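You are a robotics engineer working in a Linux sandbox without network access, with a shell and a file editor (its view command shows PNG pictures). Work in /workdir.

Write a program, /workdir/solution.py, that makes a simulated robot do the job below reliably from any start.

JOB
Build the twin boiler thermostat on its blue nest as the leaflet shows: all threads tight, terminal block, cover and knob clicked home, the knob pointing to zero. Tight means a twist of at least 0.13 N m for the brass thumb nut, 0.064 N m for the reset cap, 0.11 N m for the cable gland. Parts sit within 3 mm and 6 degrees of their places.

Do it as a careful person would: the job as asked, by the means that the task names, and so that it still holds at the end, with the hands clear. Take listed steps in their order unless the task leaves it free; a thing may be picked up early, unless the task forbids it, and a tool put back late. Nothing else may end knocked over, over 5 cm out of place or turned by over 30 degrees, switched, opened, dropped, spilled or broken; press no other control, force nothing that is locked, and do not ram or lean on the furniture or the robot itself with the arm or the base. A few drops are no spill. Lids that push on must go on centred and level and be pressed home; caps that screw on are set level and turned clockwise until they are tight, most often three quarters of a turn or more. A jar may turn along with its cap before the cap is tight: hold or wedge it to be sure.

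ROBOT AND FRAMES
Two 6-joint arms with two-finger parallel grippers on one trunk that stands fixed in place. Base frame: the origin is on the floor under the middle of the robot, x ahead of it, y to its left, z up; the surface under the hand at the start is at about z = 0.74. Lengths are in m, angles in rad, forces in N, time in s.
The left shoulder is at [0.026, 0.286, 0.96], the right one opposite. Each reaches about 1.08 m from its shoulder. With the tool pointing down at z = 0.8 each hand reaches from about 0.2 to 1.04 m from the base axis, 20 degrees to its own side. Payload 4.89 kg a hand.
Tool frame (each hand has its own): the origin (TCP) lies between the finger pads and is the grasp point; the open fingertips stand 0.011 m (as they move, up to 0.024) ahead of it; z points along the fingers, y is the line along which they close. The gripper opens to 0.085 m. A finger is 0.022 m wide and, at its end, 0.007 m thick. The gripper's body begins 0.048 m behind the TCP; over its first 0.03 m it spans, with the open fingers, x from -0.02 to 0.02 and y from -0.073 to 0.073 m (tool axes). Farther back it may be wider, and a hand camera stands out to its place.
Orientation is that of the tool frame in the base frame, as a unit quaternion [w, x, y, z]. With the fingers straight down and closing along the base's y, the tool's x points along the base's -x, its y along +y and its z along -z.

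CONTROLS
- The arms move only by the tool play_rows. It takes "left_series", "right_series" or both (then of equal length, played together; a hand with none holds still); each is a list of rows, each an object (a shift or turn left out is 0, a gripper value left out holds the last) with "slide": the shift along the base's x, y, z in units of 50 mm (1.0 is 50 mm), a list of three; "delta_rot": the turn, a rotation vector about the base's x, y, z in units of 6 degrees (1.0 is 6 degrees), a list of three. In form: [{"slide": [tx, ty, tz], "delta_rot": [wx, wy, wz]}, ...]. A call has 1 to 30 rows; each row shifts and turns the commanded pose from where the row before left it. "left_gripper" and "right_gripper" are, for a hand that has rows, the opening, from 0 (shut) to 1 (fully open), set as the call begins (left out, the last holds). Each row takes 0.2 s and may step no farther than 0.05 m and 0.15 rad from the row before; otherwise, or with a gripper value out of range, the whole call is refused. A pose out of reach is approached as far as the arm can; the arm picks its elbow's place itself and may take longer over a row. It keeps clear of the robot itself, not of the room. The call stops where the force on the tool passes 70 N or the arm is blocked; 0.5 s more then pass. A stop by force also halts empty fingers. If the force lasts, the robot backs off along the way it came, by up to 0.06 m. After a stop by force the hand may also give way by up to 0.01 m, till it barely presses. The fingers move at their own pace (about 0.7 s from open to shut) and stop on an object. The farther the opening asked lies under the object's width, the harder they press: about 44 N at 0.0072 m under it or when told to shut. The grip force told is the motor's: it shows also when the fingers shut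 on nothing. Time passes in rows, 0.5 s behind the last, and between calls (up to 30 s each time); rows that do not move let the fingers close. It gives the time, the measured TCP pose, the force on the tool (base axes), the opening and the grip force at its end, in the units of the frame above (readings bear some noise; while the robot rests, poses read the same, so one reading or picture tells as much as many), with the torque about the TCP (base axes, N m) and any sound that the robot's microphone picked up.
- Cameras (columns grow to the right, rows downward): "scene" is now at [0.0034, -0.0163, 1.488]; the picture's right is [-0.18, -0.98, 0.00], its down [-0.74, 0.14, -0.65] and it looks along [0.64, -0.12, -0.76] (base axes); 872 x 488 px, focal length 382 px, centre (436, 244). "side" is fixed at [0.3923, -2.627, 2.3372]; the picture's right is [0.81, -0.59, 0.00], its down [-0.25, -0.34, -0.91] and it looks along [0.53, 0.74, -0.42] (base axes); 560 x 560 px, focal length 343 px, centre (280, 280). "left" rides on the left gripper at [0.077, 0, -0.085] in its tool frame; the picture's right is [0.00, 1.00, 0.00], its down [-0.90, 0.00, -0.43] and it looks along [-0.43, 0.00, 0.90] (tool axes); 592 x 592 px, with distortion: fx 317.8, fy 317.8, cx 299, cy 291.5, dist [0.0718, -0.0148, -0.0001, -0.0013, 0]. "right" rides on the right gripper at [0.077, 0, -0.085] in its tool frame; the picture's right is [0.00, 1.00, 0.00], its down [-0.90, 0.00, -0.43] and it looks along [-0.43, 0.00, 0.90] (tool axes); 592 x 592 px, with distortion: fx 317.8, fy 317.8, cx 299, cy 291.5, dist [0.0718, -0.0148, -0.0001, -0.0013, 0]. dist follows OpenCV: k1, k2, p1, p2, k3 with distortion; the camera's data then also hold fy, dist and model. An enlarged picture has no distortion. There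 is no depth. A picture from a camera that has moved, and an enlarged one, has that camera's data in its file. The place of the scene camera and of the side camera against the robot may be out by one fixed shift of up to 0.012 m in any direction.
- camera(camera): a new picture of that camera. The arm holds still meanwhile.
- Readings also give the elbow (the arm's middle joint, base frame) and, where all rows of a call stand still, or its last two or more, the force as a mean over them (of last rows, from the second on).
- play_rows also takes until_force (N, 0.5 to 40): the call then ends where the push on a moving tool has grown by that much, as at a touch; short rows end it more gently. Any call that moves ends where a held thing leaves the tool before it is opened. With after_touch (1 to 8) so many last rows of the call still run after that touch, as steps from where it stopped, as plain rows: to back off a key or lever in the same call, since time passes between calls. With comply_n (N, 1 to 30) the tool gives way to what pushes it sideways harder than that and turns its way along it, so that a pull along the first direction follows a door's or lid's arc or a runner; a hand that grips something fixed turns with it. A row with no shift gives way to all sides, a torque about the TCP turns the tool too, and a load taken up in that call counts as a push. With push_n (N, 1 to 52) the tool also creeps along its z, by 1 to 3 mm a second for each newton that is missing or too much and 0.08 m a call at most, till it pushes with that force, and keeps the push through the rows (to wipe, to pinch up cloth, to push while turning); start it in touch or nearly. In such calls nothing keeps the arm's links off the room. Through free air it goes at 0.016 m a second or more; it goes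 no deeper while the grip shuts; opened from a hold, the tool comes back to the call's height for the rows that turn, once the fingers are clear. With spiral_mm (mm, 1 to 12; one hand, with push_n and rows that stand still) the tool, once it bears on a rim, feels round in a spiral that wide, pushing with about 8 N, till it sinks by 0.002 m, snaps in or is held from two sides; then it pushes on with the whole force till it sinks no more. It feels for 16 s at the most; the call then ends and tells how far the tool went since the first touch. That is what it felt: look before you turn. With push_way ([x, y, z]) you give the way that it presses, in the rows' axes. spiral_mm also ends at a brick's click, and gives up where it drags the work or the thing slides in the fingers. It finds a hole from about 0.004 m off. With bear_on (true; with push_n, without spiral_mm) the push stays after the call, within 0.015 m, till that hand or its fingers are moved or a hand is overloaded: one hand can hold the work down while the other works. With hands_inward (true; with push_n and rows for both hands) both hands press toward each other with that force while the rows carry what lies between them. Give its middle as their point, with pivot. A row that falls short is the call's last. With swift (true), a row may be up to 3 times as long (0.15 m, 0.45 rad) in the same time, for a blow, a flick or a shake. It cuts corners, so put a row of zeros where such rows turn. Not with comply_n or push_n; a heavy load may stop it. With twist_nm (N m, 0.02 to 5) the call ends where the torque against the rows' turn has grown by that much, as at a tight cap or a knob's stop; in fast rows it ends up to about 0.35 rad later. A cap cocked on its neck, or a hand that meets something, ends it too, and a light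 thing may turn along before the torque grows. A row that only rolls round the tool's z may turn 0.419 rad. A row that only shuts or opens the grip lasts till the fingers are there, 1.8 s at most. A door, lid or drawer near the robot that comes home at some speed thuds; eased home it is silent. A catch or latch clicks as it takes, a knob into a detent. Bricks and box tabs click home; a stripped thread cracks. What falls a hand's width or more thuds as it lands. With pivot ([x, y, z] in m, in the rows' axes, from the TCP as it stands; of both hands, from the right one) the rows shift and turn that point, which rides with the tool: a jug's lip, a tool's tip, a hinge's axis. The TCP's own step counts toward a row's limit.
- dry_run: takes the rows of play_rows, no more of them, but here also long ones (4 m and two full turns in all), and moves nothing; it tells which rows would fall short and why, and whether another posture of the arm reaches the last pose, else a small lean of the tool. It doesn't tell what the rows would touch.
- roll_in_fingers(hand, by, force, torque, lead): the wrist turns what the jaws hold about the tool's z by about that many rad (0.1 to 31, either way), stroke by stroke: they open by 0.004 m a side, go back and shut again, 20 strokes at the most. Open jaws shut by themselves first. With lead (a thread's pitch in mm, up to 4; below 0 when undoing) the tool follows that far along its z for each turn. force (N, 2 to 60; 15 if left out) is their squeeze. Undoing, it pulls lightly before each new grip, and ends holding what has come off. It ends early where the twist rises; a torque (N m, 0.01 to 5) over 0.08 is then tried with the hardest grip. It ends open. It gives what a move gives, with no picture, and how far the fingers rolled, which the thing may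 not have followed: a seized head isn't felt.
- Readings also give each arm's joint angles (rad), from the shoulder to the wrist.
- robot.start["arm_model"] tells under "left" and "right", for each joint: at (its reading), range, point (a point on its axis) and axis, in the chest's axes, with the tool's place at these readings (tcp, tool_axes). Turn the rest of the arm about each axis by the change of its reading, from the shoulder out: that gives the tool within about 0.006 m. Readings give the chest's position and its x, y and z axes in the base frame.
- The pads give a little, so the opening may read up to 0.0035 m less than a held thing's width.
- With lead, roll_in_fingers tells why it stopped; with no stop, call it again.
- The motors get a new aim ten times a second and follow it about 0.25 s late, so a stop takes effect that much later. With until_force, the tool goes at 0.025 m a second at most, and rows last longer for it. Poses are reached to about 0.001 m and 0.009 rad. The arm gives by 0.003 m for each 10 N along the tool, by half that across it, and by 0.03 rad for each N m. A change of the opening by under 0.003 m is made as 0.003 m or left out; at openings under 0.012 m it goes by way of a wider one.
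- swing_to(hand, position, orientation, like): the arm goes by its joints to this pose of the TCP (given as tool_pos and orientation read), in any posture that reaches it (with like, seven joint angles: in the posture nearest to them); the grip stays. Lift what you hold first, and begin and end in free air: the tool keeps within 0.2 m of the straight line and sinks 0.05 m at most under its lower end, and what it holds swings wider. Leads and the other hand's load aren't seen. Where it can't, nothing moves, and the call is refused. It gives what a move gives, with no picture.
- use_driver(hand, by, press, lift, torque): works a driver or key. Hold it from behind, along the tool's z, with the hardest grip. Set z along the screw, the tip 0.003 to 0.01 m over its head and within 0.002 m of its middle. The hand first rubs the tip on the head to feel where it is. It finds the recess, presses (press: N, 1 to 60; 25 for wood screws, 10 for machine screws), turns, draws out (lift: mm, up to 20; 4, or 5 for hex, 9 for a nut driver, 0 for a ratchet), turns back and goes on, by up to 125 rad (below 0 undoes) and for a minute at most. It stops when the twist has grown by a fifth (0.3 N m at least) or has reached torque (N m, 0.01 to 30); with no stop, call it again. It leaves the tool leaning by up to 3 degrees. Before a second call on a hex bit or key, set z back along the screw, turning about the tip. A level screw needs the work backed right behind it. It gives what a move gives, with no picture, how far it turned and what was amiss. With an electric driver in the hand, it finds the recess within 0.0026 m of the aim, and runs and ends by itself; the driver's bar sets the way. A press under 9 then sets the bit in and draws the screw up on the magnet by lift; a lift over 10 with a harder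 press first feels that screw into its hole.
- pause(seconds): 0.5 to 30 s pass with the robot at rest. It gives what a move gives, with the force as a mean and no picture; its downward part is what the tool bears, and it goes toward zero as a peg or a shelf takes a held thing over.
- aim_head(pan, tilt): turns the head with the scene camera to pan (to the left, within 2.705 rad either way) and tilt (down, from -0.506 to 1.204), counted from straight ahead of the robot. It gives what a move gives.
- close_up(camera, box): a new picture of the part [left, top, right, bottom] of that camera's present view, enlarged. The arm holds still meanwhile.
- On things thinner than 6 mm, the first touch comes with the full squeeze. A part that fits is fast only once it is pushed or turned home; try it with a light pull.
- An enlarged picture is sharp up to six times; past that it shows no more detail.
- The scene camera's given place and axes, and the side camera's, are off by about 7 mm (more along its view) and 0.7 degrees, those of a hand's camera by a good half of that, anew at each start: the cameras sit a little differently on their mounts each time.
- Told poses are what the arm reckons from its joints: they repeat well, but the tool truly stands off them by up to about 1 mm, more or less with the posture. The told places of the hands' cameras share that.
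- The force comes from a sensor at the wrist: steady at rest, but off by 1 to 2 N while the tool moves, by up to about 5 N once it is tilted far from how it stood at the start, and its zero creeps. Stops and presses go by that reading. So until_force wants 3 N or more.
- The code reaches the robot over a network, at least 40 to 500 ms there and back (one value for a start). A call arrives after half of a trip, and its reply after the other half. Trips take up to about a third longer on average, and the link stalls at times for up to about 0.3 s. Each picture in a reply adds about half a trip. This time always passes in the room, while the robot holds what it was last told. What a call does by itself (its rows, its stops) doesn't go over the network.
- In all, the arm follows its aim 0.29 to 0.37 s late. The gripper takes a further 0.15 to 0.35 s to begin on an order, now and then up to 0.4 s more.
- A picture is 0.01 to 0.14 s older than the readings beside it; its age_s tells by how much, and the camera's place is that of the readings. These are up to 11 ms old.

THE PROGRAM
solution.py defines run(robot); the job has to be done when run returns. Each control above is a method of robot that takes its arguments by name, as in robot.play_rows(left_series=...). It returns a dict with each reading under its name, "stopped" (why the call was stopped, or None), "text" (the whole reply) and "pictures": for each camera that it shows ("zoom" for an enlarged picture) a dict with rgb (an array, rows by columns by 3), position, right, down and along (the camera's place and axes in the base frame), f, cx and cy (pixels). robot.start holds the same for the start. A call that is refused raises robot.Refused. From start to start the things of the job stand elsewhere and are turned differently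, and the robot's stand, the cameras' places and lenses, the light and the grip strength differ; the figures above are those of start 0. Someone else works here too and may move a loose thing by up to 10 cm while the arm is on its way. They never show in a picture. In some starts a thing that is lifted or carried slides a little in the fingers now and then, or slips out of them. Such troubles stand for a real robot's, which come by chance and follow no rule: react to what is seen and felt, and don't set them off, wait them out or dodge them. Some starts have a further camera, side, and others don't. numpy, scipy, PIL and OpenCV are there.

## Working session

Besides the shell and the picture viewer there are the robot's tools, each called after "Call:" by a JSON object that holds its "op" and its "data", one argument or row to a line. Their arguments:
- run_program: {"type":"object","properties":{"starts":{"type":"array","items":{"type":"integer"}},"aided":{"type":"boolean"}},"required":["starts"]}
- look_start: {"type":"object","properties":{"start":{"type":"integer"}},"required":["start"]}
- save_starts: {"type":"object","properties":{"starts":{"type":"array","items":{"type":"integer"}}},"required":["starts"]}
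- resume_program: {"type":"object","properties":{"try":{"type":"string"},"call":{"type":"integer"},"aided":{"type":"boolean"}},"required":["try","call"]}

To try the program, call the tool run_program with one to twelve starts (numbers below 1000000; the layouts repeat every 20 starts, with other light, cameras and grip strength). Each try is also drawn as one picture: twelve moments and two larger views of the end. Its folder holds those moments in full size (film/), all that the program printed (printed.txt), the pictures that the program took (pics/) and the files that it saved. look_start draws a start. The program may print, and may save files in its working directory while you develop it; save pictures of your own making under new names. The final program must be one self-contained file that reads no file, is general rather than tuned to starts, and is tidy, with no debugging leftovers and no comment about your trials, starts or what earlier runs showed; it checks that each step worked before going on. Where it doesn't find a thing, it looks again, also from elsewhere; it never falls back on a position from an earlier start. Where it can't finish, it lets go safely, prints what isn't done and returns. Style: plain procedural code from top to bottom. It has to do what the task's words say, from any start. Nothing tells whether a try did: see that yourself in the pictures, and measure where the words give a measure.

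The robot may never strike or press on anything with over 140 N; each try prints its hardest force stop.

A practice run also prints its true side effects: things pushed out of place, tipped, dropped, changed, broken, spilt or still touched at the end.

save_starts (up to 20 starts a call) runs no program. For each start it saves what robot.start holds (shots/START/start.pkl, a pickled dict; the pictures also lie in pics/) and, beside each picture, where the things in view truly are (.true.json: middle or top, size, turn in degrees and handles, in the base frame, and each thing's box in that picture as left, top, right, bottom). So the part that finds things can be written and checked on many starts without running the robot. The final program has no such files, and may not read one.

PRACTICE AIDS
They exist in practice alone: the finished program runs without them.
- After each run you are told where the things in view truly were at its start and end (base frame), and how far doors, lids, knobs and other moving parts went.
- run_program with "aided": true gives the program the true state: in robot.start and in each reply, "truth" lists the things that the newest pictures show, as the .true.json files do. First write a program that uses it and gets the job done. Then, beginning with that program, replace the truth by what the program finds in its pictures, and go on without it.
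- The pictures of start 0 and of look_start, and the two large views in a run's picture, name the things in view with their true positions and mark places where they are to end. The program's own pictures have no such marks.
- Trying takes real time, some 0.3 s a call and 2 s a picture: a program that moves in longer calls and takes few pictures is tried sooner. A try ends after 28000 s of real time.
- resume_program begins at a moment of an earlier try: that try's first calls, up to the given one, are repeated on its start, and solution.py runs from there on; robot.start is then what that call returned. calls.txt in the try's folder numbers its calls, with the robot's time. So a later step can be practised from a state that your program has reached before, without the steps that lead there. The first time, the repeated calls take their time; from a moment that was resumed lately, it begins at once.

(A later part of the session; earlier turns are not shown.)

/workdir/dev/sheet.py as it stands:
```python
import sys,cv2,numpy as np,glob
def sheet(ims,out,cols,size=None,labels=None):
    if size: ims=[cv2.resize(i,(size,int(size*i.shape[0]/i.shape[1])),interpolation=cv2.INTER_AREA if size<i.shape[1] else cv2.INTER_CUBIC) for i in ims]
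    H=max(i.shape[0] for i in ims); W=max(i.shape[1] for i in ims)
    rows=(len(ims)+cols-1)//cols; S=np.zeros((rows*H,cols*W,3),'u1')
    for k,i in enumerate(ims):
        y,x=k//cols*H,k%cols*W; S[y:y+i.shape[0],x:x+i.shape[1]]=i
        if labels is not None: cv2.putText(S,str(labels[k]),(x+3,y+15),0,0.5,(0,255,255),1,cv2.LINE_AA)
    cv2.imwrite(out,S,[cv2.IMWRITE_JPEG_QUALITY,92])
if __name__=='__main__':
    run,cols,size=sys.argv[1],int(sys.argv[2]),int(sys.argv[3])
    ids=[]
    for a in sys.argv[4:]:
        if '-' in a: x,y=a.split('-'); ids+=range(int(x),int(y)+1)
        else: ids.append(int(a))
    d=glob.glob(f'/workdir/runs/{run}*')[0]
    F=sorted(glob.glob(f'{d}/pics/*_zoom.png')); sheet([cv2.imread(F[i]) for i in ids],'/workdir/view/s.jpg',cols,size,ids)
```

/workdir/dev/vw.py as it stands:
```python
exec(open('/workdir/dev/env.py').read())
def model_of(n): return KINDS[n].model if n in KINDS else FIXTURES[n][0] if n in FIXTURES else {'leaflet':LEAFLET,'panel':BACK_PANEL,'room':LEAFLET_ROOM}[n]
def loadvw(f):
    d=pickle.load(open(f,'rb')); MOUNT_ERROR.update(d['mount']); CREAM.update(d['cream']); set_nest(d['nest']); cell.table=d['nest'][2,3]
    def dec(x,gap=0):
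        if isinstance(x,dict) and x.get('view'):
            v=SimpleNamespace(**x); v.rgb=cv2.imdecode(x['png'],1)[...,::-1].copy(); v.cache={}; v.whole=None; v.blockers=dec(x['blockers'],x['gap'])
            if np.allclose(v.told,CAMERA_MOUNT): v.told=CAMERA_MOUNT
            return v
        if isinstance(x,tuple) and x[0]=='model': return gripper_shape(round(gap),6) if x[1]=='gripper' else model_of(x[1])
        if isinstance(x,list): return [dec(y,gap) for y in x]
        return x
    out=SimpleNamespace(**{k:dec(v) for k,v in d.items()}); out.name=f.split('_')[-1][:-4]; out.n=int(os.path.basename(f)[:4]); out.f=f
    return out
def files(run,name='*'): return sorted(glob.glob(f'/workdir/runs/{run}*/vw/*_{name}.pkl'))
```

```bash
cd /workdir; cat dev/mock.py dev/mockall.sh dev/build.sh dev/env.py dev/world.py
```

```text
"""logic smoke test: kinematic fake robot, vision stubbed, random failures"""
exec(open('/workdir/dev/env.py').read())
import random,collections
L=int(sys.argv[1]); P=float(sys.argv[2]); random.seed(int(sys.argv[3]) if len(sys.argv)>3 else 0)
bad=lambda k=1:random.random()<P*k
class R:
    class Refused(Exception): pass
    def __init__(s):
        s.start=pickle.load(open(f'/workdir/shots/{L}/start.pkl','rb')); s.t=0; s.n=0; s.turned=0
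        s.T={h:frame(Rotation.from_quat(np.roll(s.start[h+'_orientation'],-1)).as_matrix(),s.start[h+'_tool_pos']) for h in SIDE}; s.gap={h:.085 for h in SIDE}
    def rep(s,stopped=None,tq=0,**k):
        s.n+=1; r=dict(stopped=stopped,t=s.t,pictures={},**k)
        for h in SIDE: r.update({h+'_tool_pos':s.T[h][:3,3].tolist(),h+'_orientation':np.roll(Rotation.from_matrix(s.T[h][:3,:3]).as_quat(),1).tolist(),h+'_finger_gap':s.gap[h],h+'_ft_force':[0,0,0],h+'_wrist_torque':[0,0,tq]})
        return r
    def play_rows(s,**a):
        h='left' if 'left_series' in a else 'right'; rows=a[h+'_series']; assert 1<=len(rows)<=30; st=None; s.t+=.7+.2*len(rows); json.dumps(a)
        if h+'_gripper' in a:
            g=a[h+'_gripper']*.085; p=cell.held or s.part
            s.gap[h]=g if p is None or g>p.width*MM else 0 if s.gap[h]==0 or bad(.3) and not cell.held else p.width*MM
        for r in rows:
            d=np.array(r['slide'])*.05; w=np.radians(6*np.array(r['delta_rot'])); roll=np.linalg.norm(np.cross(w,s.T[h][:3,2]))<1e-3 and np.linalg.norm(d)<1e-6
            assert np.linalg.norm(d)<=.05 and np.linalg.norm(w)<=(.419 if roll else .15),(d,w)
            s.T[h]=frame(turn(w)@s.T[h][:3,:3],s.T[h][:3,3]+d)
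            if 'twist_nm' in a:
                s.turned+=np.linalg.norm(w)
                if s.turned>THREADS[cell.held.kind.name][0]*6.28 or bad(.02): st='twist'; break
        if cell.held is None: s.turned=0
        if 'until_force' in a and sys._getframe(5).f_code.co_name in('insert','press_on'):
            s.T[h][2,3]+=.007+(.008 if bad(2) else 0); st='force'
        elif 'until_force' in a and bad(.2): st='force'
        if cell.held and 'until_force' not in a and len(rows)>4 and 'twist_nm' not in a and bad(.1): s.gap[h]=0; st='left the tool'; print('   DROP')
        if 'spiral_mm' in a and bad(5): s.T[h][2,3]-=.008
        return s.rep(st,.2 if cell.held and s.gap[h]<(cell.held.width+1)*MM and (s.turned>THREADS.get(cell.held.kind.name,(99,))[0]*6.28 or bad(.1)) else 0,**({'heard':'snap'} if 'push_n' in a and not bad(4) else {}))
    def roll_in_fingers(s,**a): json.dumps(a); assert abs(a['by'])<=31; print('   undo',a); s.turned=0; return s.rep()
    def close_up(s,camera,box):
        s.t+=.3; E=s.T[camera]@CAMERA_MOUNT; json.dumps(box); assert min(box)>=0 and max(box)<=592
        r=s.rep(); r['pictures']={'zoom':dict(rgb=np.zeros((8,8,3),np.uint8),position=E[:3,3],right=E[:3,0],down=E[:3,1],along=E[:3,2],f=600,cx=4,cy=4)}; return r
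robot=R(); robot.part=None
if os.path.exists(f'/workdir/keep/survey/state{L}.pkl'):
    _d=pickle.load(open(f'/workdir/keep/survey/state{L}.pkl','rb')); lf,found,N=_d['leaflet'],_d['parts'],_d['nest']; cal={h:(0,N) for h in SIDE}
else: cal=pickle.load(open(f'/workdir/keep/survey/cal{L}.pkl','rb')); lf,found=pickle.load(open(f'/workdir/keep/survey/found{L}.pkl','rb'))
calibrate=lambda h,v:(print('cal',h,len(v)) or cal[h][1],np.zeros(2),.7); balance=lambda h,v:0; find_leaflet=lambda v:lf; find_nest=lambda v:cal['right'][1]
fit_pose_real=fit_pose
def refit(kind,pose,views,*a): return pose,(.2 if bad(.5) else .8)
colour_score=lambda *a:1; traced=lambda *a:None; nudged=lambda p,v:p.pose; views_of=lambda *a:[]
def look_in_hand(p):
    if bad(): p.in_hand=at(z=2.5)@p.in_hand
    return holding(p) and not bad(.3)
_fg=fit_group
def fit_group(things,*a): return _fg(things,*a) if not cell.parts else (np.eye(4),.8)
def search(kind,views,low,high,known,anyhow=False):
    assert len(views)>=2,len(views)
    for n,p in found:
        if n==kind.name and overlap(kind.model,p,known)<.003 and not any(np.allclose(p[:2,3],q[:2,3],atol=.003) for m,q in known if m is kind.model):
            return SimpleNamespace(pose=p,edges=.7,score=1) if not bad() else None
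_take=take
def take(part,plan):
    robot.part=part; r=_take(part,plan); print(f'[{robot.n} t{robot.t:.0f} r{time.time()-t0:.0f}]',part.kind.name,plan.hand,'->',plan.target.base,'ok' if r else 'TAKE FAILED',flush=True); return r
for _n in('push_clear','set_aside','look_for','press_on','move_away','pictures_around','bench_pictures'):
    def _w(f,n):
        def g(*a): r=f(*a); print('   ',n,a[0].kind.name if a and hasattr(a[0],'kind') else '',len(r) if isinstance(r,list) else ''); return r
        return g
    globals()[_n]=_w(globals()[_n],_n)
_rt=route
def route(*a):
    r=_rt(*a)
    if r is None: print('    noroute',a[0],posture(a[0],np.array(a[1:3]))[0].round(2).tolist())
    return r
_nm=next_move
def next_move(parts,seat):
    r=_nm(parts,seat)
    if r[1] is None or r[0].kind is not parts[0].kind:
        f=f'/tmp/noplan{L}_{robot.n}.pkl'; print('    dump',f)
        pickle.dump(dict(parts=[{**{k:v for k,v in vars(p).items() if k!='trace'},'kind':p.kind.name} for p in cell.parts],leaflet=cell.walls[0][1],index=[p is parts[0] for p in cell.parts].index(True),nest=cell.nest),open(f,'wb'))
    return r
t0=time.time(); run(robot)
import resource; print('rss',resource.getrusage(0).ru_maxrss//1024)
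#!/bin/bash
# mockall.sh P seed layouts...
cd /workdir; export OMP_NUM_THREADS=1 OPENBLAS_NUM_THREADS=1; P=$1; S=$2; shift; shift
printf '%s\n' "$@" | xargs -P2 -I{} sh -c "timeout 500 python3 dev/mock.py {} $P $S > /tmp/mk{}.txt 2>&1"
for L in "$@"; do echo "== $L: $(grep -c ' ok' /tmp/mk$L.txt) $(grep -v ' ok' /tmp/mk$L.txt | grep -v -e '^cal' -e bench_pic -e pictures_around| tr -s ' ' | tr '\n' ';' | cut -c1-600) || $(grep 'None ok' /tmp/mk$L.txt | awk '{print $4}' | tr '\n' ' ') $(grep ' ok' /tmp/mk$L.txt | tail -1)"; done
#!/bin/bash
# build.sh [main file] [extra python line]
cd /workdir; cat src/*.py > solution.py
if [ -n "$1" ]; then cat dev/harness.py dev/$1.py >> solution.py; echo "$2" >> solution.py; fi
python3 -m py_compile solution.py
"""dev: exec the source files into one namespace"""
import glob,sys,pickle,time,os,json
sys.path.insert(0,'/workdir/dev')
for _f in sorted(glob.glob('/workdir/src/*.py')): exec(compile(open(_f).read(),_f,'exec'))
np.set_printoptions(precision=3,suppress=True,linewidth=170)
from sheet import sheet
def overlay(view,items,crop=None,size=None,others=(),k=2,col=(255,0,255),rad=12):
    im=cv2.resize(view.rgb[...,::-1],None,fx=k,fy=k,interpolation=cv2.INTER_CUBIC); U=[np.zeros((0,2))]
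    for model,pose in items:
        local=inverse(eye_pose(view))@pose
        ch=facing_edges(model,inverse(local)[:3,3]); ch=ch[unblocked(view,model,pose,model.points[ch],[o for o in items if o[1] is not pose]+list(others))]
        U.append((pixels(view,apply(local,model.points[ch]))+.5)*k-.5)
    U=np.concatenate(U)
    lo=np.zeros(2,int); hi=np.array(im.shape[1::-1])
    if crop and len(U):
        c=(U.min(0)+U.max(0))/2; r=min((U.max(0)-U.min(0)).max()/2*float(crop)*1.1+8,hi.min()/2); lo=np.clip(c-r,0,hi-2*r).astype(int); hi=lo+int(2*r)
    im=im[lo[1]:hi[1],lo[0]:hi[0]]; s=(size or 592)/im.shape[1]; im=cv2.resize(im,None,fx=s,fy=s,interpolation=cv2.INTER_AREA if s<1 else cv2.INTER_CUBIC)
    for u in (U-lo+.5)*s-.5: cv2.circle(im,tuple((u*16).round().astype(int).tolist()),rad,col,-1,cv2.LINE_AA,4)
    return im
def rectify(view,pose,xr,yr,k,z=0):
    X,Y=np.meshgrid(np.arange(xr[0],xr[1],1/k),np.arange(yr[1],yr[0],-1/k)); P=np.stack([X,Y,X*0+z],-1)*MM
    return lookup(view.rgb,pixels(view,apply(inverse(eye_pose(view))@pose,P)))[...,::-1].copy()
def load_survey(s):
    d=pickle.load(open(f'/workdir/keep/survey/{s}.pkl','rb'))
    for i,v in enumerate(d['views']):
        v.rgb=cv2.imdecode(v.png,1)[...,::-1].copy(); v.i=i; v.whole=None
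        if v.camera in SIDE: v.blockers=[(gripper_shape(round(v.gap),6),v.tool)]
    return d
def survey(L):
    d=load_survey(L); cal=pickle.load(open(f'/workdir/keep/survey/cal{L}.pkl','rb'))
    for h in cal: MOUNT_ERROR[h]=cal[h][0]
    N=cal['right'][1].copy(); N[:3,3]=(N[:3,3]+cal['left'][1][:3,3])/2; set_nest(N); cell.table=N[2,3]
    d['vs']=[v for v in d['views'] if v.tag in('survey','near')]
    for v in d['views']:
        if v.camera in SIDE: v.told=shifted(v.told,N[:3,3]-cal[v.camera][1][:3,3]); v.blockers=[(m,shifted(p,N[:3,3]-cal[v.camera][1][:3,3])) for m,p in v.blockers]
    d['truth']=json.load(open(f'/workdir/shots/{L}/pics/000_scene.true.json'))['things']
    return d
LAYOUTS=(0,1,2,3,4,5,6,7,8,9,12,16)
exec(open('/workdir/dev/env.py').read())
def world(L):
    cal=pickle.load(open(f'/workdir/keep/survey/cal{L}.pkl','rb')); N=cal['right'][1].copy(); N[:3,3]=(N[:3,3]+cal['left'][1][:3,3])/2; set_nest(N); cell.table=N[2,3]
    lf,found=pickle.load(open(f'/workdir/keep/survey/found{L}.pkl','rb'))
    cell.walls=[(LEAFLET,lf),(BACK_PANEL,N)]; cell.parts=[new_part(KINDS[n]) for n,p in found]
    for q,(n,p) in zip(cell.parts,found): q.pose=p
def where(kind,pose):
    q=inverse(cell.nest)@pose; return f"{(apply(q,kind.model.middle)*1000).round(0)} up{q[2,:3].round(2)} z{q[:3,2].round(2)}"
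def tl(T): return f"{np.degrees(np.arccos(min(1,-T[2,2]))):.0f}{'^' if T[2,0]>.1 else 'v' if T[2,0]<-.1 else ''}"
```

```bash
cd /workdir; cat src/40_arm.py; sed -n 52,72p src/25_kinds.py
```

```text
# ---------------------------------------------------------------- the arms

SIDE = {'left': 1, 'right': -1}
UPPER_ARM, FOREARM, WRIST_OFFSET, WRIST_DROP, TOOL_LENGTH = 0.425, 0.392, 0.134, 0.1, 0.242
ARM_RADIUS, FULL_GAP = 0.06, 85.0
DOWN = np.diag([-1.0, 1.0, -1.0])
CAMERA_MOUNT = frame(turn([0, -np.radians(25.5), 0]) @ turn([0, 0, np.pi / 2]), (0.077, 0, -0.085))
MOUNT_ERROR = {'scene': np.eye(4), 'left': np.eye(4), 'right': np.eye(4)}

cell = SimpleNamespace(robot=None, reading={}, sounds=[], doubts=[], table=0.74, nest=None, fixtures={}, walls=[], parts=[],
                       held=None, working='right', looks=0,
                       drift={hand: np.zeros(3) for hand in SIDE}, offset={hand: np.zeros(3) for hand in SIDE},
                       bend={hand: np.zeros(2) for hand in SIDE})


def arm_base(hand):
    return np.array([0.06, 0.42 * SIDE[hand], 0.96])


def dot(a, b):
    return np.sum(a * b, axis=-1)


def posture(hand, tools):
    """For a stack of tool poses: joint angles, whether the arm gets there, and balls that cover its forearm and wrist."""
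    side, x, z = SIDE[hand], tools[:, :3, 0], tools[:, :3, 2]
    wrist = tools[:, :3, 3] - TOOL_LENGTH * z - arm_base(hand)
    reach = np.hypot(wrist[:, 0], wrist[:, 1])
    pan = np.arctan2(wrist[:, 1], wrist[:, 0]) + side * np.arcsin(np.minimum(WRIST_OFFSET / reach, 1))
    out = np.column_stack([np.cos(pan), np.sin(pan), 0 * pan])
    across = np.cross(UP, out)
    drop = unit(np.cross(z, across))
    knuckle = wrist - WRIST_DROP * drop
    bend = (dot(knuckle, out) ** 2 + knuckle[:, 2] ** 2 - UPPER_ARM ** 2 - FOREARM ** 2) / (2 * UPPER_ARM * FOREARM)
    elbow = np.arccos(np.clip(bend, -1, 1))
    lift = np.arctan2(dot(knuckle, out), knuckle[:, 2]) - np.arctan2(FOREARM * np.sin(elbow), UPPER_ARM + FOREARM * np.cos(elbow))
    pitch, lean = np.arctan2(-drop[:, 2], dot(drop, out)), np.arcsin(np.clip(dot(z, across), -1, 1))
    roll = np.arctan2(dot(np.cross(-drop, x), z), -dot(drop, x))
    able = (bend < 0.975) & (elbow < 2.76) & (reach > 0.25) & (np.abs(roll) < 2.9) & (np.abs(lean) < 1.15) & (np.abs(pitch) < 1.35)
    forearm = out * np.sin(lift + elbow)[:, None] + UP * np.cos(lift + elbow)[:, None]
    balls = [wrist + k * z for k in (-0.01, 0.04, 0.08)] + [knuckle + k * side * across for k in (0, 0.06, 0.135)] \
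        + [knuckle + 0.127 * side * across - k * forearm for k in (0.08, 0.16, 0.24)] + [(wrist + knuckle) / 2]
    return np.column_stack([pan, lift, elbow, pitch, lean, roll]), able, np.stack(balls, axis=1) + arm_base(hand)


def tool_axes(joints):
    """The tool's orientations for a stack of joint angles."""
    angles = np.column_stack([joints[:, 0], joints[:, 3], joints[:, 4], -joints[:, 5]])
    return (Rotation.from_euler('ZYX', angles[:, :3]) * Rotation.from_euler('z', angles[:, 3:])).as_matrix() @ DOWN


def bent(hand, pose, errors):
    """Where the tool truly is at this told pose, if the two joints that lean and pitch it are off by these angles."""
    across, wrist = turn(UP * posture(hand, pose[None])[0][0, 0])[:, 1], apply(pose, -TOOL_LENGTH * UP)
    swing = turn(errors[0] * unit(np.cross(pose[:3, 2], across)) + errors[1] * across)
    return frame(swing @ pose[:3, :3], wrist + swing @ (pose[:3, 3] - wrist))


def fingertip(gap):
    """How far the fingertips stand ahead of the tool's origin at this opening (mm)."""
    return np.sqrt(57.15 ** 2 - (gap / 2 - 6) ** 2) - 32.95


def gripper_boxes(gap, closed=None):
    """Boxes (x0, x1, y0, y1, z0, z1 in mm) over one half of the gripper, as it closes from gap to closed."""
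    closed = gap if closed is None else closed
    inner, outer, tip = closed / 2, gap / 2, max(fingertip(gap), fingertip(closed))
    return np.array([[-11, 11, inner, outer + 7.5, tip - 40, tip],
                     [-8, 8, inner + 7, outer + 14, tip - 40, tip - 5.5],
                     [-15, 15, max(inner - 2, 0), outer + 23, tip - 54, tip - 36],
                     [-19.5, 19.5, max(inner - 12, 0), min(outer + 38, 74), -60, tip - 44],
                     [-15, 15, 20, min(outer + 54, 75), -60, tip - 56],
                     [-20, 20, 0, 75, -102, -48],
                     [-38, 38, 0, 38, -150, -98],
                     [-58, -35, 0, 22, -120, -82],
                     [30, 66, 0, 12, -140, -100],
                     [64, 99, 0, 17, -122, -84]])


@lru_cache(maxsize=None)
def gripper_shape(gap, count=None):
    return shape(16, *[box(x0, x1, *sorted((s * y0, s * y1)), z0, z1, 'dark')
                       for x0, x1, y0, y1, z0, z1 in gripper_boxes(gap)[:count] for s in (-1, 1)])


def order(name, **arguments):
    """One call to the robot; its readings and sounds are kept."""
    reply = getattr(cell.robot, name)(**arguments)
    cell.reading.update(reply)
    cell.sounds.append(str(reply.get('heard', '')))
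    return reply


def tool(hand):
    """The tool's pose, brought in line with the place last told for its camera."""
    w, x, y, z = cell.reading[hand + '_orientation']
    told = frame(Rotation.from_quat([x, y, z, w]).as_matrix(), cell.reading[hand + '_tool_pos'])
    return shifted(bent(hand, told, cell.bend[hand]), cell.drift[hand])


def finger_gap(hand):
    return cell.reading[hand + '_finger_gap'] / MM


def play(hand, poses, gap=None, **options):
    """Take the tool through these poses, one to a row. Tells whether it got to the last."""
    poses = [tool(hand)] + list(poses)
    rows = [{'slide': ((b[:3, 3] - a[:3, 3]) / 0.05).tolist(),
             'delta_rot': (np.degrees(rotvec(b[:3, :3] @ a[:3, :3].T)) / 6).tolist()} for a, b in zip(poses, poses[1:])]
    if gap is not None:
        options[hand + '_gripper'] = float(np.clip(gap / FULL_GAP, 0, 1))
    for first in range(0, len(rows), 30):
        stopped = order('play_rows', **{hand + '_series': rows[first:first + 30]}, **options)['stopped']
        error = inverse(poses[min(first + 30, len(rows))]) @ tool(hand)
        if stopped or np.linalg.norm(error[:3, 3]) > 5 * MM or np.linalg.norm(rotvec(error[:3, :3])) > 0.06:
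            return False
    return True


def line(start, goal, step=0.045):
    shift, swing = goal[:3, 3] - start[:3, 3], rotvec(goal[:3, :3] @ start[:3, :3].T)
    count = int(max(np.linalg.norm(shift) / step, np.linalg.norm(swing) / 0.14)) + 1
    return [frame(turn(swing * k) @ start[:3, :3], start[:3, 3] + shift * k) for k in np.arange(1, count + 1) / count]


def move(hand, goal, step=0.045, gap=None, **options):
    return play(hand, line(tool(hand), goal, step), gap, **options)


def set_gap(hand, gap):
    return play(hand, [tool(hand)], gap)


# ---------------------------------------------------------------- travelling over the bench

GRID, GRID_CORNER, GRID_SIZE = 0.005, np.array([-0.2, -1.4]), np.array([400, 560])
LOWEST_FLIGHT, FLIGHT_MARGIN = 0.075, 0.02


def obstacles(*ignored):
    """Everything known to stand on the bench, as (model, pose) pairs."""
    loose = [(part.kind.model, part.pose) for part in cell.parts
             if part.pose is not None and part is not cell.held and not any(part is other for other in ignored)]
    return list(cell.fixtures.values()) + cell.walls + loose


@lru_cache(maxsize=None)
def room_shape(reach, height):
    return shape(12, box(-reach, reach, -reach, reach, 0, height, 'bench'))


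def flight_maps():
    """Height maps of what the hand has to stay above: the obstacles, and wherever a large part that is lost may have got to."""
    things = obstacles()
    for part in cell.parts:
        model = part.kind.model
        if part.pose is None and part.last is not None and model.radius > 0.05:
            height = min(apply(part.last, model.corners)[:, 2].max() - cell.table, 2 * model.radius)
            things.append((room_shape(100 + round(model.radius / MM), round(height / MM)),
                           frame(pos=(*apply(part.last, model.middle)[:2], cell.table))))
    return skylines(things, FLIGHT_MARGIN)


def grid_index(points):
    index = np.clip(((points[..., :2] - GRID_CORNER) / GRID).astype(int), 0, GRID_SIZE - 1)
    return index[..., 0], index[..., 1]


def widened(heights, width):
    size = 2 * round(width / GRID) + 1
    return cv2.dilate(heights, cv2.getStructuringElement(cv2.MORPH_ELLIPSE, (size, size)))


def skylines(things, margin):
    """Height maps of these things: one widened by the margin for the hand, one rounded off as well for the arm's balls."""
    heights, radius = np.full(GRID_SIZE, cell.table, np.float32), margin + ARM_RADIUS
    for model, pose in things:
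        points = apply(pose, model.cloud)
        np.maximum.at(heights, grid_index(points), points[:, 2])
    rounded = [widened(heights, wide * radius) - low * radius for wide, low in ((0.6, 0), (0.8, 0.2), (0.92, 0.4), (1, 0.6))]
    return widened(heights, margin), np.max(rounded, axis=0)


def hand_points(hand, gap):
    """Points over the gripper and what it holds, in the tool's frame."""
    points = gripper_shape(round(gap)).cloud
    if cell.held is not None and cell.held.hand == hand:
        cloud = cell.held.kind.model.cloud
        points = np.concatenate([points, apply(cell.held.in_hand, cloud[::len(cloud) // 300 + 1])])
    return points


def lift_needed(hand, poses, points, maps):
    """How far each pose has to rise to clear the height maps."""
    balls = posture(hand, poses)[2]
    world = points @ poses[:, :3, :3].transpose(0, 2, 1) + poses[:, None, :3, 3]
    for_hand = np.maximum(maps[0][grid_index(world)] + FLIGHT_MARGIN, cell.table + LOWEST_FLIGHT) - world[..., 2]
    for_arm = maps[1][grid_index(balls)] + FLIGHT_MARGIN + ARM_RADIUS - balls[..., 2]
    return np.maximum(np.maximum(for_hand.max(axis=1), for_arm.max(axis=1)), 0)


def clear_pose(hand, pose, way, gap, least=0.03, maps=None):
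    """The nearest pose along way at which the hand is above everything, or None if the arm doesn't get there."""
    poses = np.array([shifted(pose, way * k) for k in np.arange(least, 0.3, 0.005)])
    good = np.flatnonzero((lift_needed(hand, poses, hand_points(hand, gap), maps or flight_maps()) == 0) & posture(hand, poses)[1])
    return poses[good[0]] if len(good) else None


def sweep(hand, start, goal):
    """Poses close together along a straight line, with the wrist's joints turning evenly."""
    first, last = posture(hand, np.array([start, goal]))[0]
    count = int(max(np.linalg.norm(goal[:3, 3] - start[:3, 3]) / 0.012, np.abs(last - first)[[0, 3, 4, 5]].sum() / 0.04)) + 2
    share = np.linspace(0, 1, count)[:, None]
    poses = np.tile(np.eye(4), (count, 1, 1))
    poses[:, :3, :3] = tool_axes(first + share * (last - first))
    poses[:, :3, 3] = start[:3, 3] + share * (goal[:3, 3] - start[:3, 3])
    return poses


def arch(heights):
    """The lowest profile over these heights that has no dip."""
    return np.minimum(np.maximum.accumulate(heights), np.maximum.accumulate(heights[::-1])[::-1])


def in_rows(poses, step):
    """Thin dense poses out to rows that gather speed and slow down again."""
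    turns = np.einsum('nij,nij->n', poses[1:, :3, :3], poses[:-1, :3, :3])
    effort = np.maximum(np.linalg.norm(np.diff(poses[:, :3, 3], axis=0), axis=1) / step,
                        np.arccos(np.clip((turns - 1) / 2, -1, 1)) / 0.14)
    done = np.concatenate([[0], np.cumsum(effort + 1e-9)])
    steps = np.ones(int(done[-1]) + 2)
    steps[[0, -1]] = 0.5
    rows = []
    for place in np.interp(np.cumsum(steps) / steps.sum() * done[-1], done, np.arange(len(poses))):
        index = min(int(place), len(poses) - 2)
        a, b, share = poses[index], poses[index + 1], place - index
        rows.append(frame(turn(share * rotvec(b[:3, :3] @ a[:3, :3].T)) @ a[:3, :3], a[:3, 3] + share * (b[:3, 3] - a[:3, 3])))
    return rows


def route(hand, start, goal, gap):
    """Rows up from start, over everything on the bench, and down to goal; None if there is no way."""
    maps, points = flight_maps(), hand_points(hand, gap)
    middle = (start[:3, 3] + goal[:3, 3]) / 2
    nearer = middle - 0.15 * unit((middle - arm_base(hand)) * [1, 1, 0])
    detours = ([], [frame(start[:3, :3], goal[:3, 3])], [frame(goal[:3, :3], start[:3, 3])],
               [frame(start[:3, :3], nearer), frame(goal[:3, :3], nearer)])
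    ways = []
    for detour in detours:
        stops = [start, *detour, goal]
        poses = np.concatenate([sweep(hand, a, b) for a, b in zip(stops, stops[1:])])
        poses[:, 2, 3] = arch(poses[:, 2, 3] + lift_needed(hand, poses, points, maps))
        joints, able, _ = posture(hand, poses)
        if (able | (joints[:, 2] > 0.03) & (joints[:, 2] < 2.8) & (np.abs(joints[:, 5]) < 3)).all():
            rows = in_rows(np.concatenate([[start], poses, [goal]]), 0.046)
            stretched = joints[:, 2].min() < 0.15
            ways.append((len(rows) + 60 * poses[:, 2, 3].max() + 100 * stretched, rows))
            if not stretched and poses[:, 2, 3].max() < max(start[2, 3], goal[2, 3], cell.table + 0.15) + 0.03:
                break
    return min(ways, key=lambda way: way[0])[1] if ways else None


def park_pose(hand):
    return frame(DOWN, (0.42, 0.62 * SIDE[hand], 1.1))


def travel(hand, goal, gap=None):
    """Bring a hand to goal through free air, with the other hand out of its way. Tells whether it got there."""
    if cell.working not in (None, hand):
        idle, cell.working = cell.working, None
        if not travel(idle, park_pose(idle)) and not travel(idle, park_pose(idle)):
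            return False
    cell.working = hand
    rows = route(hand, tool(hand), goal, max(finger_gap(hand), gap or 0))
    return rows is not None and play(hand, rows, gap)


# ---------------------------------------------------------------- taking pictures


def hand_picture(hand, column, row, half):
    """An enlarged picture of the hand camera's view around this pixel."""
    half = np.clip(half, 49.5, 296)
    column, row = np.clip([column, row], half, 592 - half)
    reply = order('close_up', camera=hand, box=[float(v) for v in (column - half, row - half, column + half, row + half)])
    view = make_view(reply['pictures']['zoom'], hand)
    view.tool = shifted(bent(hand, view.told @ inverse(CAMERA_MOUNT), cell.bend[hand]), cell.offset[hand])
    view.told = view.tool @ CAMERA_MOUNT
    cell.drift[hand] = cell.drift[hand] + view.tool[:3, 3] - tool(hand)[:3, 3]
    view.blockers = [(gripper_shape(round(finger_gap(hand)), 6), view.tool)]
    if cell.held is not None and cell.held.hand == hand:
        view.blockers.append((cell.held.kind.model, view.tool @ cell.held.in_hand))
    return view


def picture_of(hand, points, margin):
    """An enlarged picture that holds these points and a margin around them."""
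    local = apply(inverse(tool(hand) @ CAMERA_MOUNT @ MOUNT_ERROR[hand]), points)
    depth = np.maximum(local[:, 2:], 0.02)
    slopes = np.clip(local[:, :2] / depth, -1, 1)
    uv = (299, 291.5) + 317.8 * slopes * (1 + 0.065 * np.sum(slopes ** 2, axis=1, keepdims=True))
    low, high = (uv - 317.8 * margin / depth).min(axis=0), (uv + 317.8 * margin / depth).max(axis=0)
    return hand_picture(hand, *(low + high) / 2, (high - low).max() / 2)


def viewpoint(hand, target, distance, heading, slant):
    """The tool pose whose camera sees target from that distance, looking along heading, slant away from straight down."""
    sight = turn([0, 0, heading]) @ [np.sin(slant), 0, -np.cos(slant)]
    right = turn([0, 0, heading]) @ [0, -1, 0]
    axes = np.column_stack([right, np.cross(sight, right), sight]) @ turn([-0.26, 0, 0])
    return frame(axes, target - distance * sight) @ inverse(CAMERA_MOUNT)


def good_viewpoint(hand, target, distance, heading, slant):
    """The first of some viewpoints near the one asked for that the arm gets to without touching anything."""
    changes = [(1, 0, 0, 0), (1, 0, -0.17, 0), (1.15, 0, -0.17, 0), (1, 0.45, -0.1, 0), (1, -0.45, -0.1, 0), (0.88, 0, -0.17, 0),
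               (1, 0, -0.17, 0.08), (1, 0.45, -0.1, 0.08), (1, -0.45, -0.1, 0.08), (1.3, 0, -0.3, 0)]
    home = unit((arm_base(hand) - target) * [1, 1, 0])
    poses = np.array([viewpoint(hand, target + nearer * home, distance * scale, heading + swing, slant + tip)
                      for scale, swing, tip, nearer in changes])
    clear = lift_needed(hand, poses, hand_points(hand, FULL_GAP), flight_maps()) == 0
    good = np.flatnonzero(posture(hand, poses)[1] & clear)
    return poses[good[0]] if len(good) else None
            stands=UPRIGHT_OR_SIDE),
    kind_of('chassis', CHASSIS, 1, ('brass', 5, (48, 0, 60)),
            [pinch(42.2, -20, -4, 4, 19.5, [-12]), pinch(58, -80, 80, 0, 4, (0, -45, 45), makeshift=True),
             *[pinch(7.7, 0, 0, 25, 54, place=at(x) @ ACROSS, makeshift=True) for x in POSTS],
             *[pinch(22.2, 0, 0, 4, 19.5, place=at(-12, y) @ ACROSS, makeshift=True) for y in (-18, 18)]],
            lean=0.3, flips=END_FOR_END, body=('steel', 30, (-50, 0, 2), (0, 0, 2), (50, 0, 2))),
    kind_of('bridge', BRIDGE, 1, ('red', 6, (24, 0, 19)),
            [pinch(31.2, -40, 40, 0, 8.3, (0, -15, 15, -30, 30)), pinch(31.2, -70, 70, 0, 2.2, (-55, 55, -70, 70), makeshift=True),
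             pinch(5.8, 0, 0, 10, 34, place=at(-24) @ ACROSS, makeshift=True), pinch(53.7, 0, 0, 10, 27, place=ACROSS, makeshift=True),
             flatwise(0, 8.3, -40, 40, -15.6, 15.6), flatwise(0, 2.2, -70, 70, -15.6, 15.6, (-58, 58))],
            lean=0.6, flips=END_FOR_END, body=('steel', 20, (-40, 0, 1), (0, 0, 1), (40, 0, 1))),
    kind_of('cover', COVER, 1, ('grey', 45, (-40, 0, 36), (0, 0, 36), (40, 0, 36)),
            [pinch(58, -88, 88, 0, 71, (0, -30, 30, -55, 55)), *[pinch(71.2, -88, 88, 16, 29, (0, -30, 30), place) for place in OVER_THE_RIM]],
            rests=[(0, 1, 0), (0, -1, 0), (0, 0, 1)], flips=[(0, 0, 180), (180, 0, 0), (0, 180, 0)],
            stands=[(0, 0, 1), (1, 0, 0), (-1, 0, 0), (0, 1, 0), (0, -1, 0)]),
    kind_of('deck', DECK, 1, ('cream', 25, (0, 0, 7)),
            [pinch(48, -22, 22, 0, 10, (0, -10, 10)), pinch(44, -24, 24, 0, 10, (0, -10, 10), ACROSS), flatwise(0, 10, -22, 22, -24, 24)],
            lean=0.4, flips=END_FOR_END, stands=[(0, 0, 1), (0, 1, 0), (0, -1, 0)]),
    kind_of('sensor', SENSOR, ROUND, ('copper', 5, (0, 0, 10), (0, 0, 21), (0, 0, 32)),
            [pinch(36, 0, 0, 66.5, 72.6), pinch(6.5, 0, 0, 18, 39, makeshift=True)],
            rests=[tilted(77)], lean=1.5, stands=[tilted(76.5)], holders=[('rack', at(x, 0, 6.5)) for x in (-35, 35)],
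```

```bash
cd /workdir; export OMP_NUM_THREADS=1 OPENBLAS_NUM_THREADS=1; sed -i 's/^colour_score=lambda \*a:1; /colour_score=lambda *a:1; in_sight=lambda *a:not bad(); /' dev/mock.py; time dev/mockall.sh 0 0 0 14; tail -3 /tmp/mk0.txt
```

```text
== 0: 29 The thermostat is built.;rss 172; || sensor sensor blade cover cover gland  [678 t1014 r83] knob right -> nest ok
== 14: 27  dump /tmp/noplan14_278.pkl; look_for blade ;The thermostat is built.;rss 169; || sensor pin cover cover  [656 t969 r71] knob right -> nest ok
[678 t1014 r83] knob right -> nest ok
The thermostat is built.
rss 172
real	1m24.443s
user	2m33.595s
sys	0m0.489s
```

```bash
cd /workdir; export OMP_NUM_THREADS=1 OPENBLAS_NUM_THREADS=1; time dev/mockall.sh 0.05 1 3 12 17 7
```

```text
== 3: 30  move_away sensor ; dump /tmp/noplan3_51.pkl; set_aside pin ; set_aside blade ;[413 t560 r53] terminal right -> nest TAKE FAILED; look_for terminal ; press_on terminal ;[732 t1081 r83] bezel right -> nest TAKE FAILED; look_for bezel ;The thermostat is built.;rss 177; || sensor deck cover cover cap  [768 t1134 r85] knob right -> nest ok
== 12: 29  set_aside sensor ;[227 t345 r30] pin right -> nest TAKE FAILED; look_for pin ; undo {'hand': 'right', 'by': np.float64(-8.683932561540326), 'force': 40, 'lead': -0.8}; set_aside nut ;The thermostat is built.;rss 170; || sensor cover cover gland  [755 t1119 r72] knob right -> nest ok
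== 17: 30  set_aside sensor ;[235 t353 r21] pin left -> nest TAKE FAILED; look_for pin ; set_aside bridge ; set_aside bridge ; press_on cover ;The thermostat is built.;rss 172; || sensor cover cover  [778 t1154 r59] knob right -> nest ok
== 7: 29  move_away sensor ; dump /tmp/noplan7_51.pkl; set_aside deck ; undo {'hand': 'right', 'by': np.float64(-19.589266910119456), 'force': 40, 'lead': -0.8}; set_aside nut ; look_for nut ; set_aside cover ; set_aside knob ;The thermostat is built.;rss 169; || cover cover cover  [808 t1208 r67] knob right -> nest ok
real	2m34.931s
user	4m43.927s
sys	0m0.946s
```

```bash
cd /workdir; cat dev/stock.py; ls runs | tail -12; ls runs/015_start48/vw/*stock* runs/015_start47/vw/*stock* runs/015_start54/vw/*stock*| head -20; df -h /workdir | tail -1
```

```text
"""redo take_stock on a dumped survey; saves keep/survey/state{L}.pkl"""
exec(open('/workdir/dev/vw.py').read())
f=sys.argv[1]; d=loadvw(f); L=int(f.split('start')[1].split('/')[0])%20
cell.walls=[(LEAFLET,d.leaflet),(BACK_PANEL,cell.nest)]
cell.parts=[new_part(kind) for kind in KINDS.values() for name, _ in STEPS if name == kind.name]
_s=search
def search(kind,views,low,high,known,anyhow=False):
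    t=time.time(); r=_s(kind,views,low,high,known,anyhow)
    q=r and inverse(cell.nest)@r.pose
    print(f'  {kind.name:9s} {time.time()-t:.0f}s',r and f'e{r.edges:.2f} c{r.colours:.2f} {(apply(q,kind.model.middle)*1000).round()} up{q[2,:3].round(2)}',flush=True); return r
take_stock(d.views,*WHOLE_BENCH)
pickle.dump(dict(parts=[(p.kind.name,p.pose) for p in cell.parts],leaflet=d.leaflet,nest=cell.nest),open(f'/workdir/keep/survey/state{L}.pkl','wb'))
truth=json.load(open(f'/workdir/shots/{L}/pics/000_scene.true.json'))['things']
ims=[]
for p in cell.parts:
    if p.pose is None: print('MISSING',p.kind.name); continue
    m=p.kind.model; known=obstacles(p); v=max(views_of(m,p.pose,d.views),key=lambda v:len(sampled_skin(v,m,p.pose,known)[0])/len(m.skin)+share_in_view(v,m,p.pose))
    ims.append(cv2.resize(overlay(v,[(m,p.pose)],1.3,300,known,rad=9),(300,300)))
ims+=[np.zeros_like(ims[0])]*(20-len(ims))
cv2.imwrite(f'/workdir/view/found{L}.jpg',np.vstack([np.hstack(ims[i:i+5]) for i in range(0,20,5)]))
014_start50
014_start52
014_start54
014_start55
015_start42
015_start44
015_start45
015_start46
015_start47
015_start48
015_start49
015_start54
runs/015_start47/vw/0053_0057_stock.pkl
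runs/015_start47/vw/0256_0235_stock.pkl
runs/015_start47/vw/0421_0358_stock.pkl
runs/015_start47/vw/0427_0359_stock.pkl
runs/015_start47/vw/0476_0360_stock.pkl
runs/015_start47/vw/0522_0397_stock.pkl
runs/015_start47/vw/0534_0398_stock.pkl
runs/015_start47/vw/0587_0399_stock.pkl
runs/015_start47/vw/0640_0400_stock.pkl
runs/015_start47/vw/0693_0401_stock.pkl
runs/015_start47/vw/0746_0402_stock.pkl
runs/015_start47/vw/0852_0478_stock.pkl
runs/015_start48/vw/0051_0061_stock.pkl
runs/015_start48/vw/0219_0210_stock.pkl
runs/015_start48/vw/0307_0278_stock.pkl
runs/015_start48/vw/0319_0279_stock.pkl
runs/015_start48/vw/0519_0440_stock.pkl
runs/015_start48/vw/0542_0453_stock.pkl
runs/015_start48/vw/0548_0455_stock.pkl
runs/015_start48/vw/0595_0456_stock.pkl
/dev/vda        252G  5.4G   76G   7% /
```

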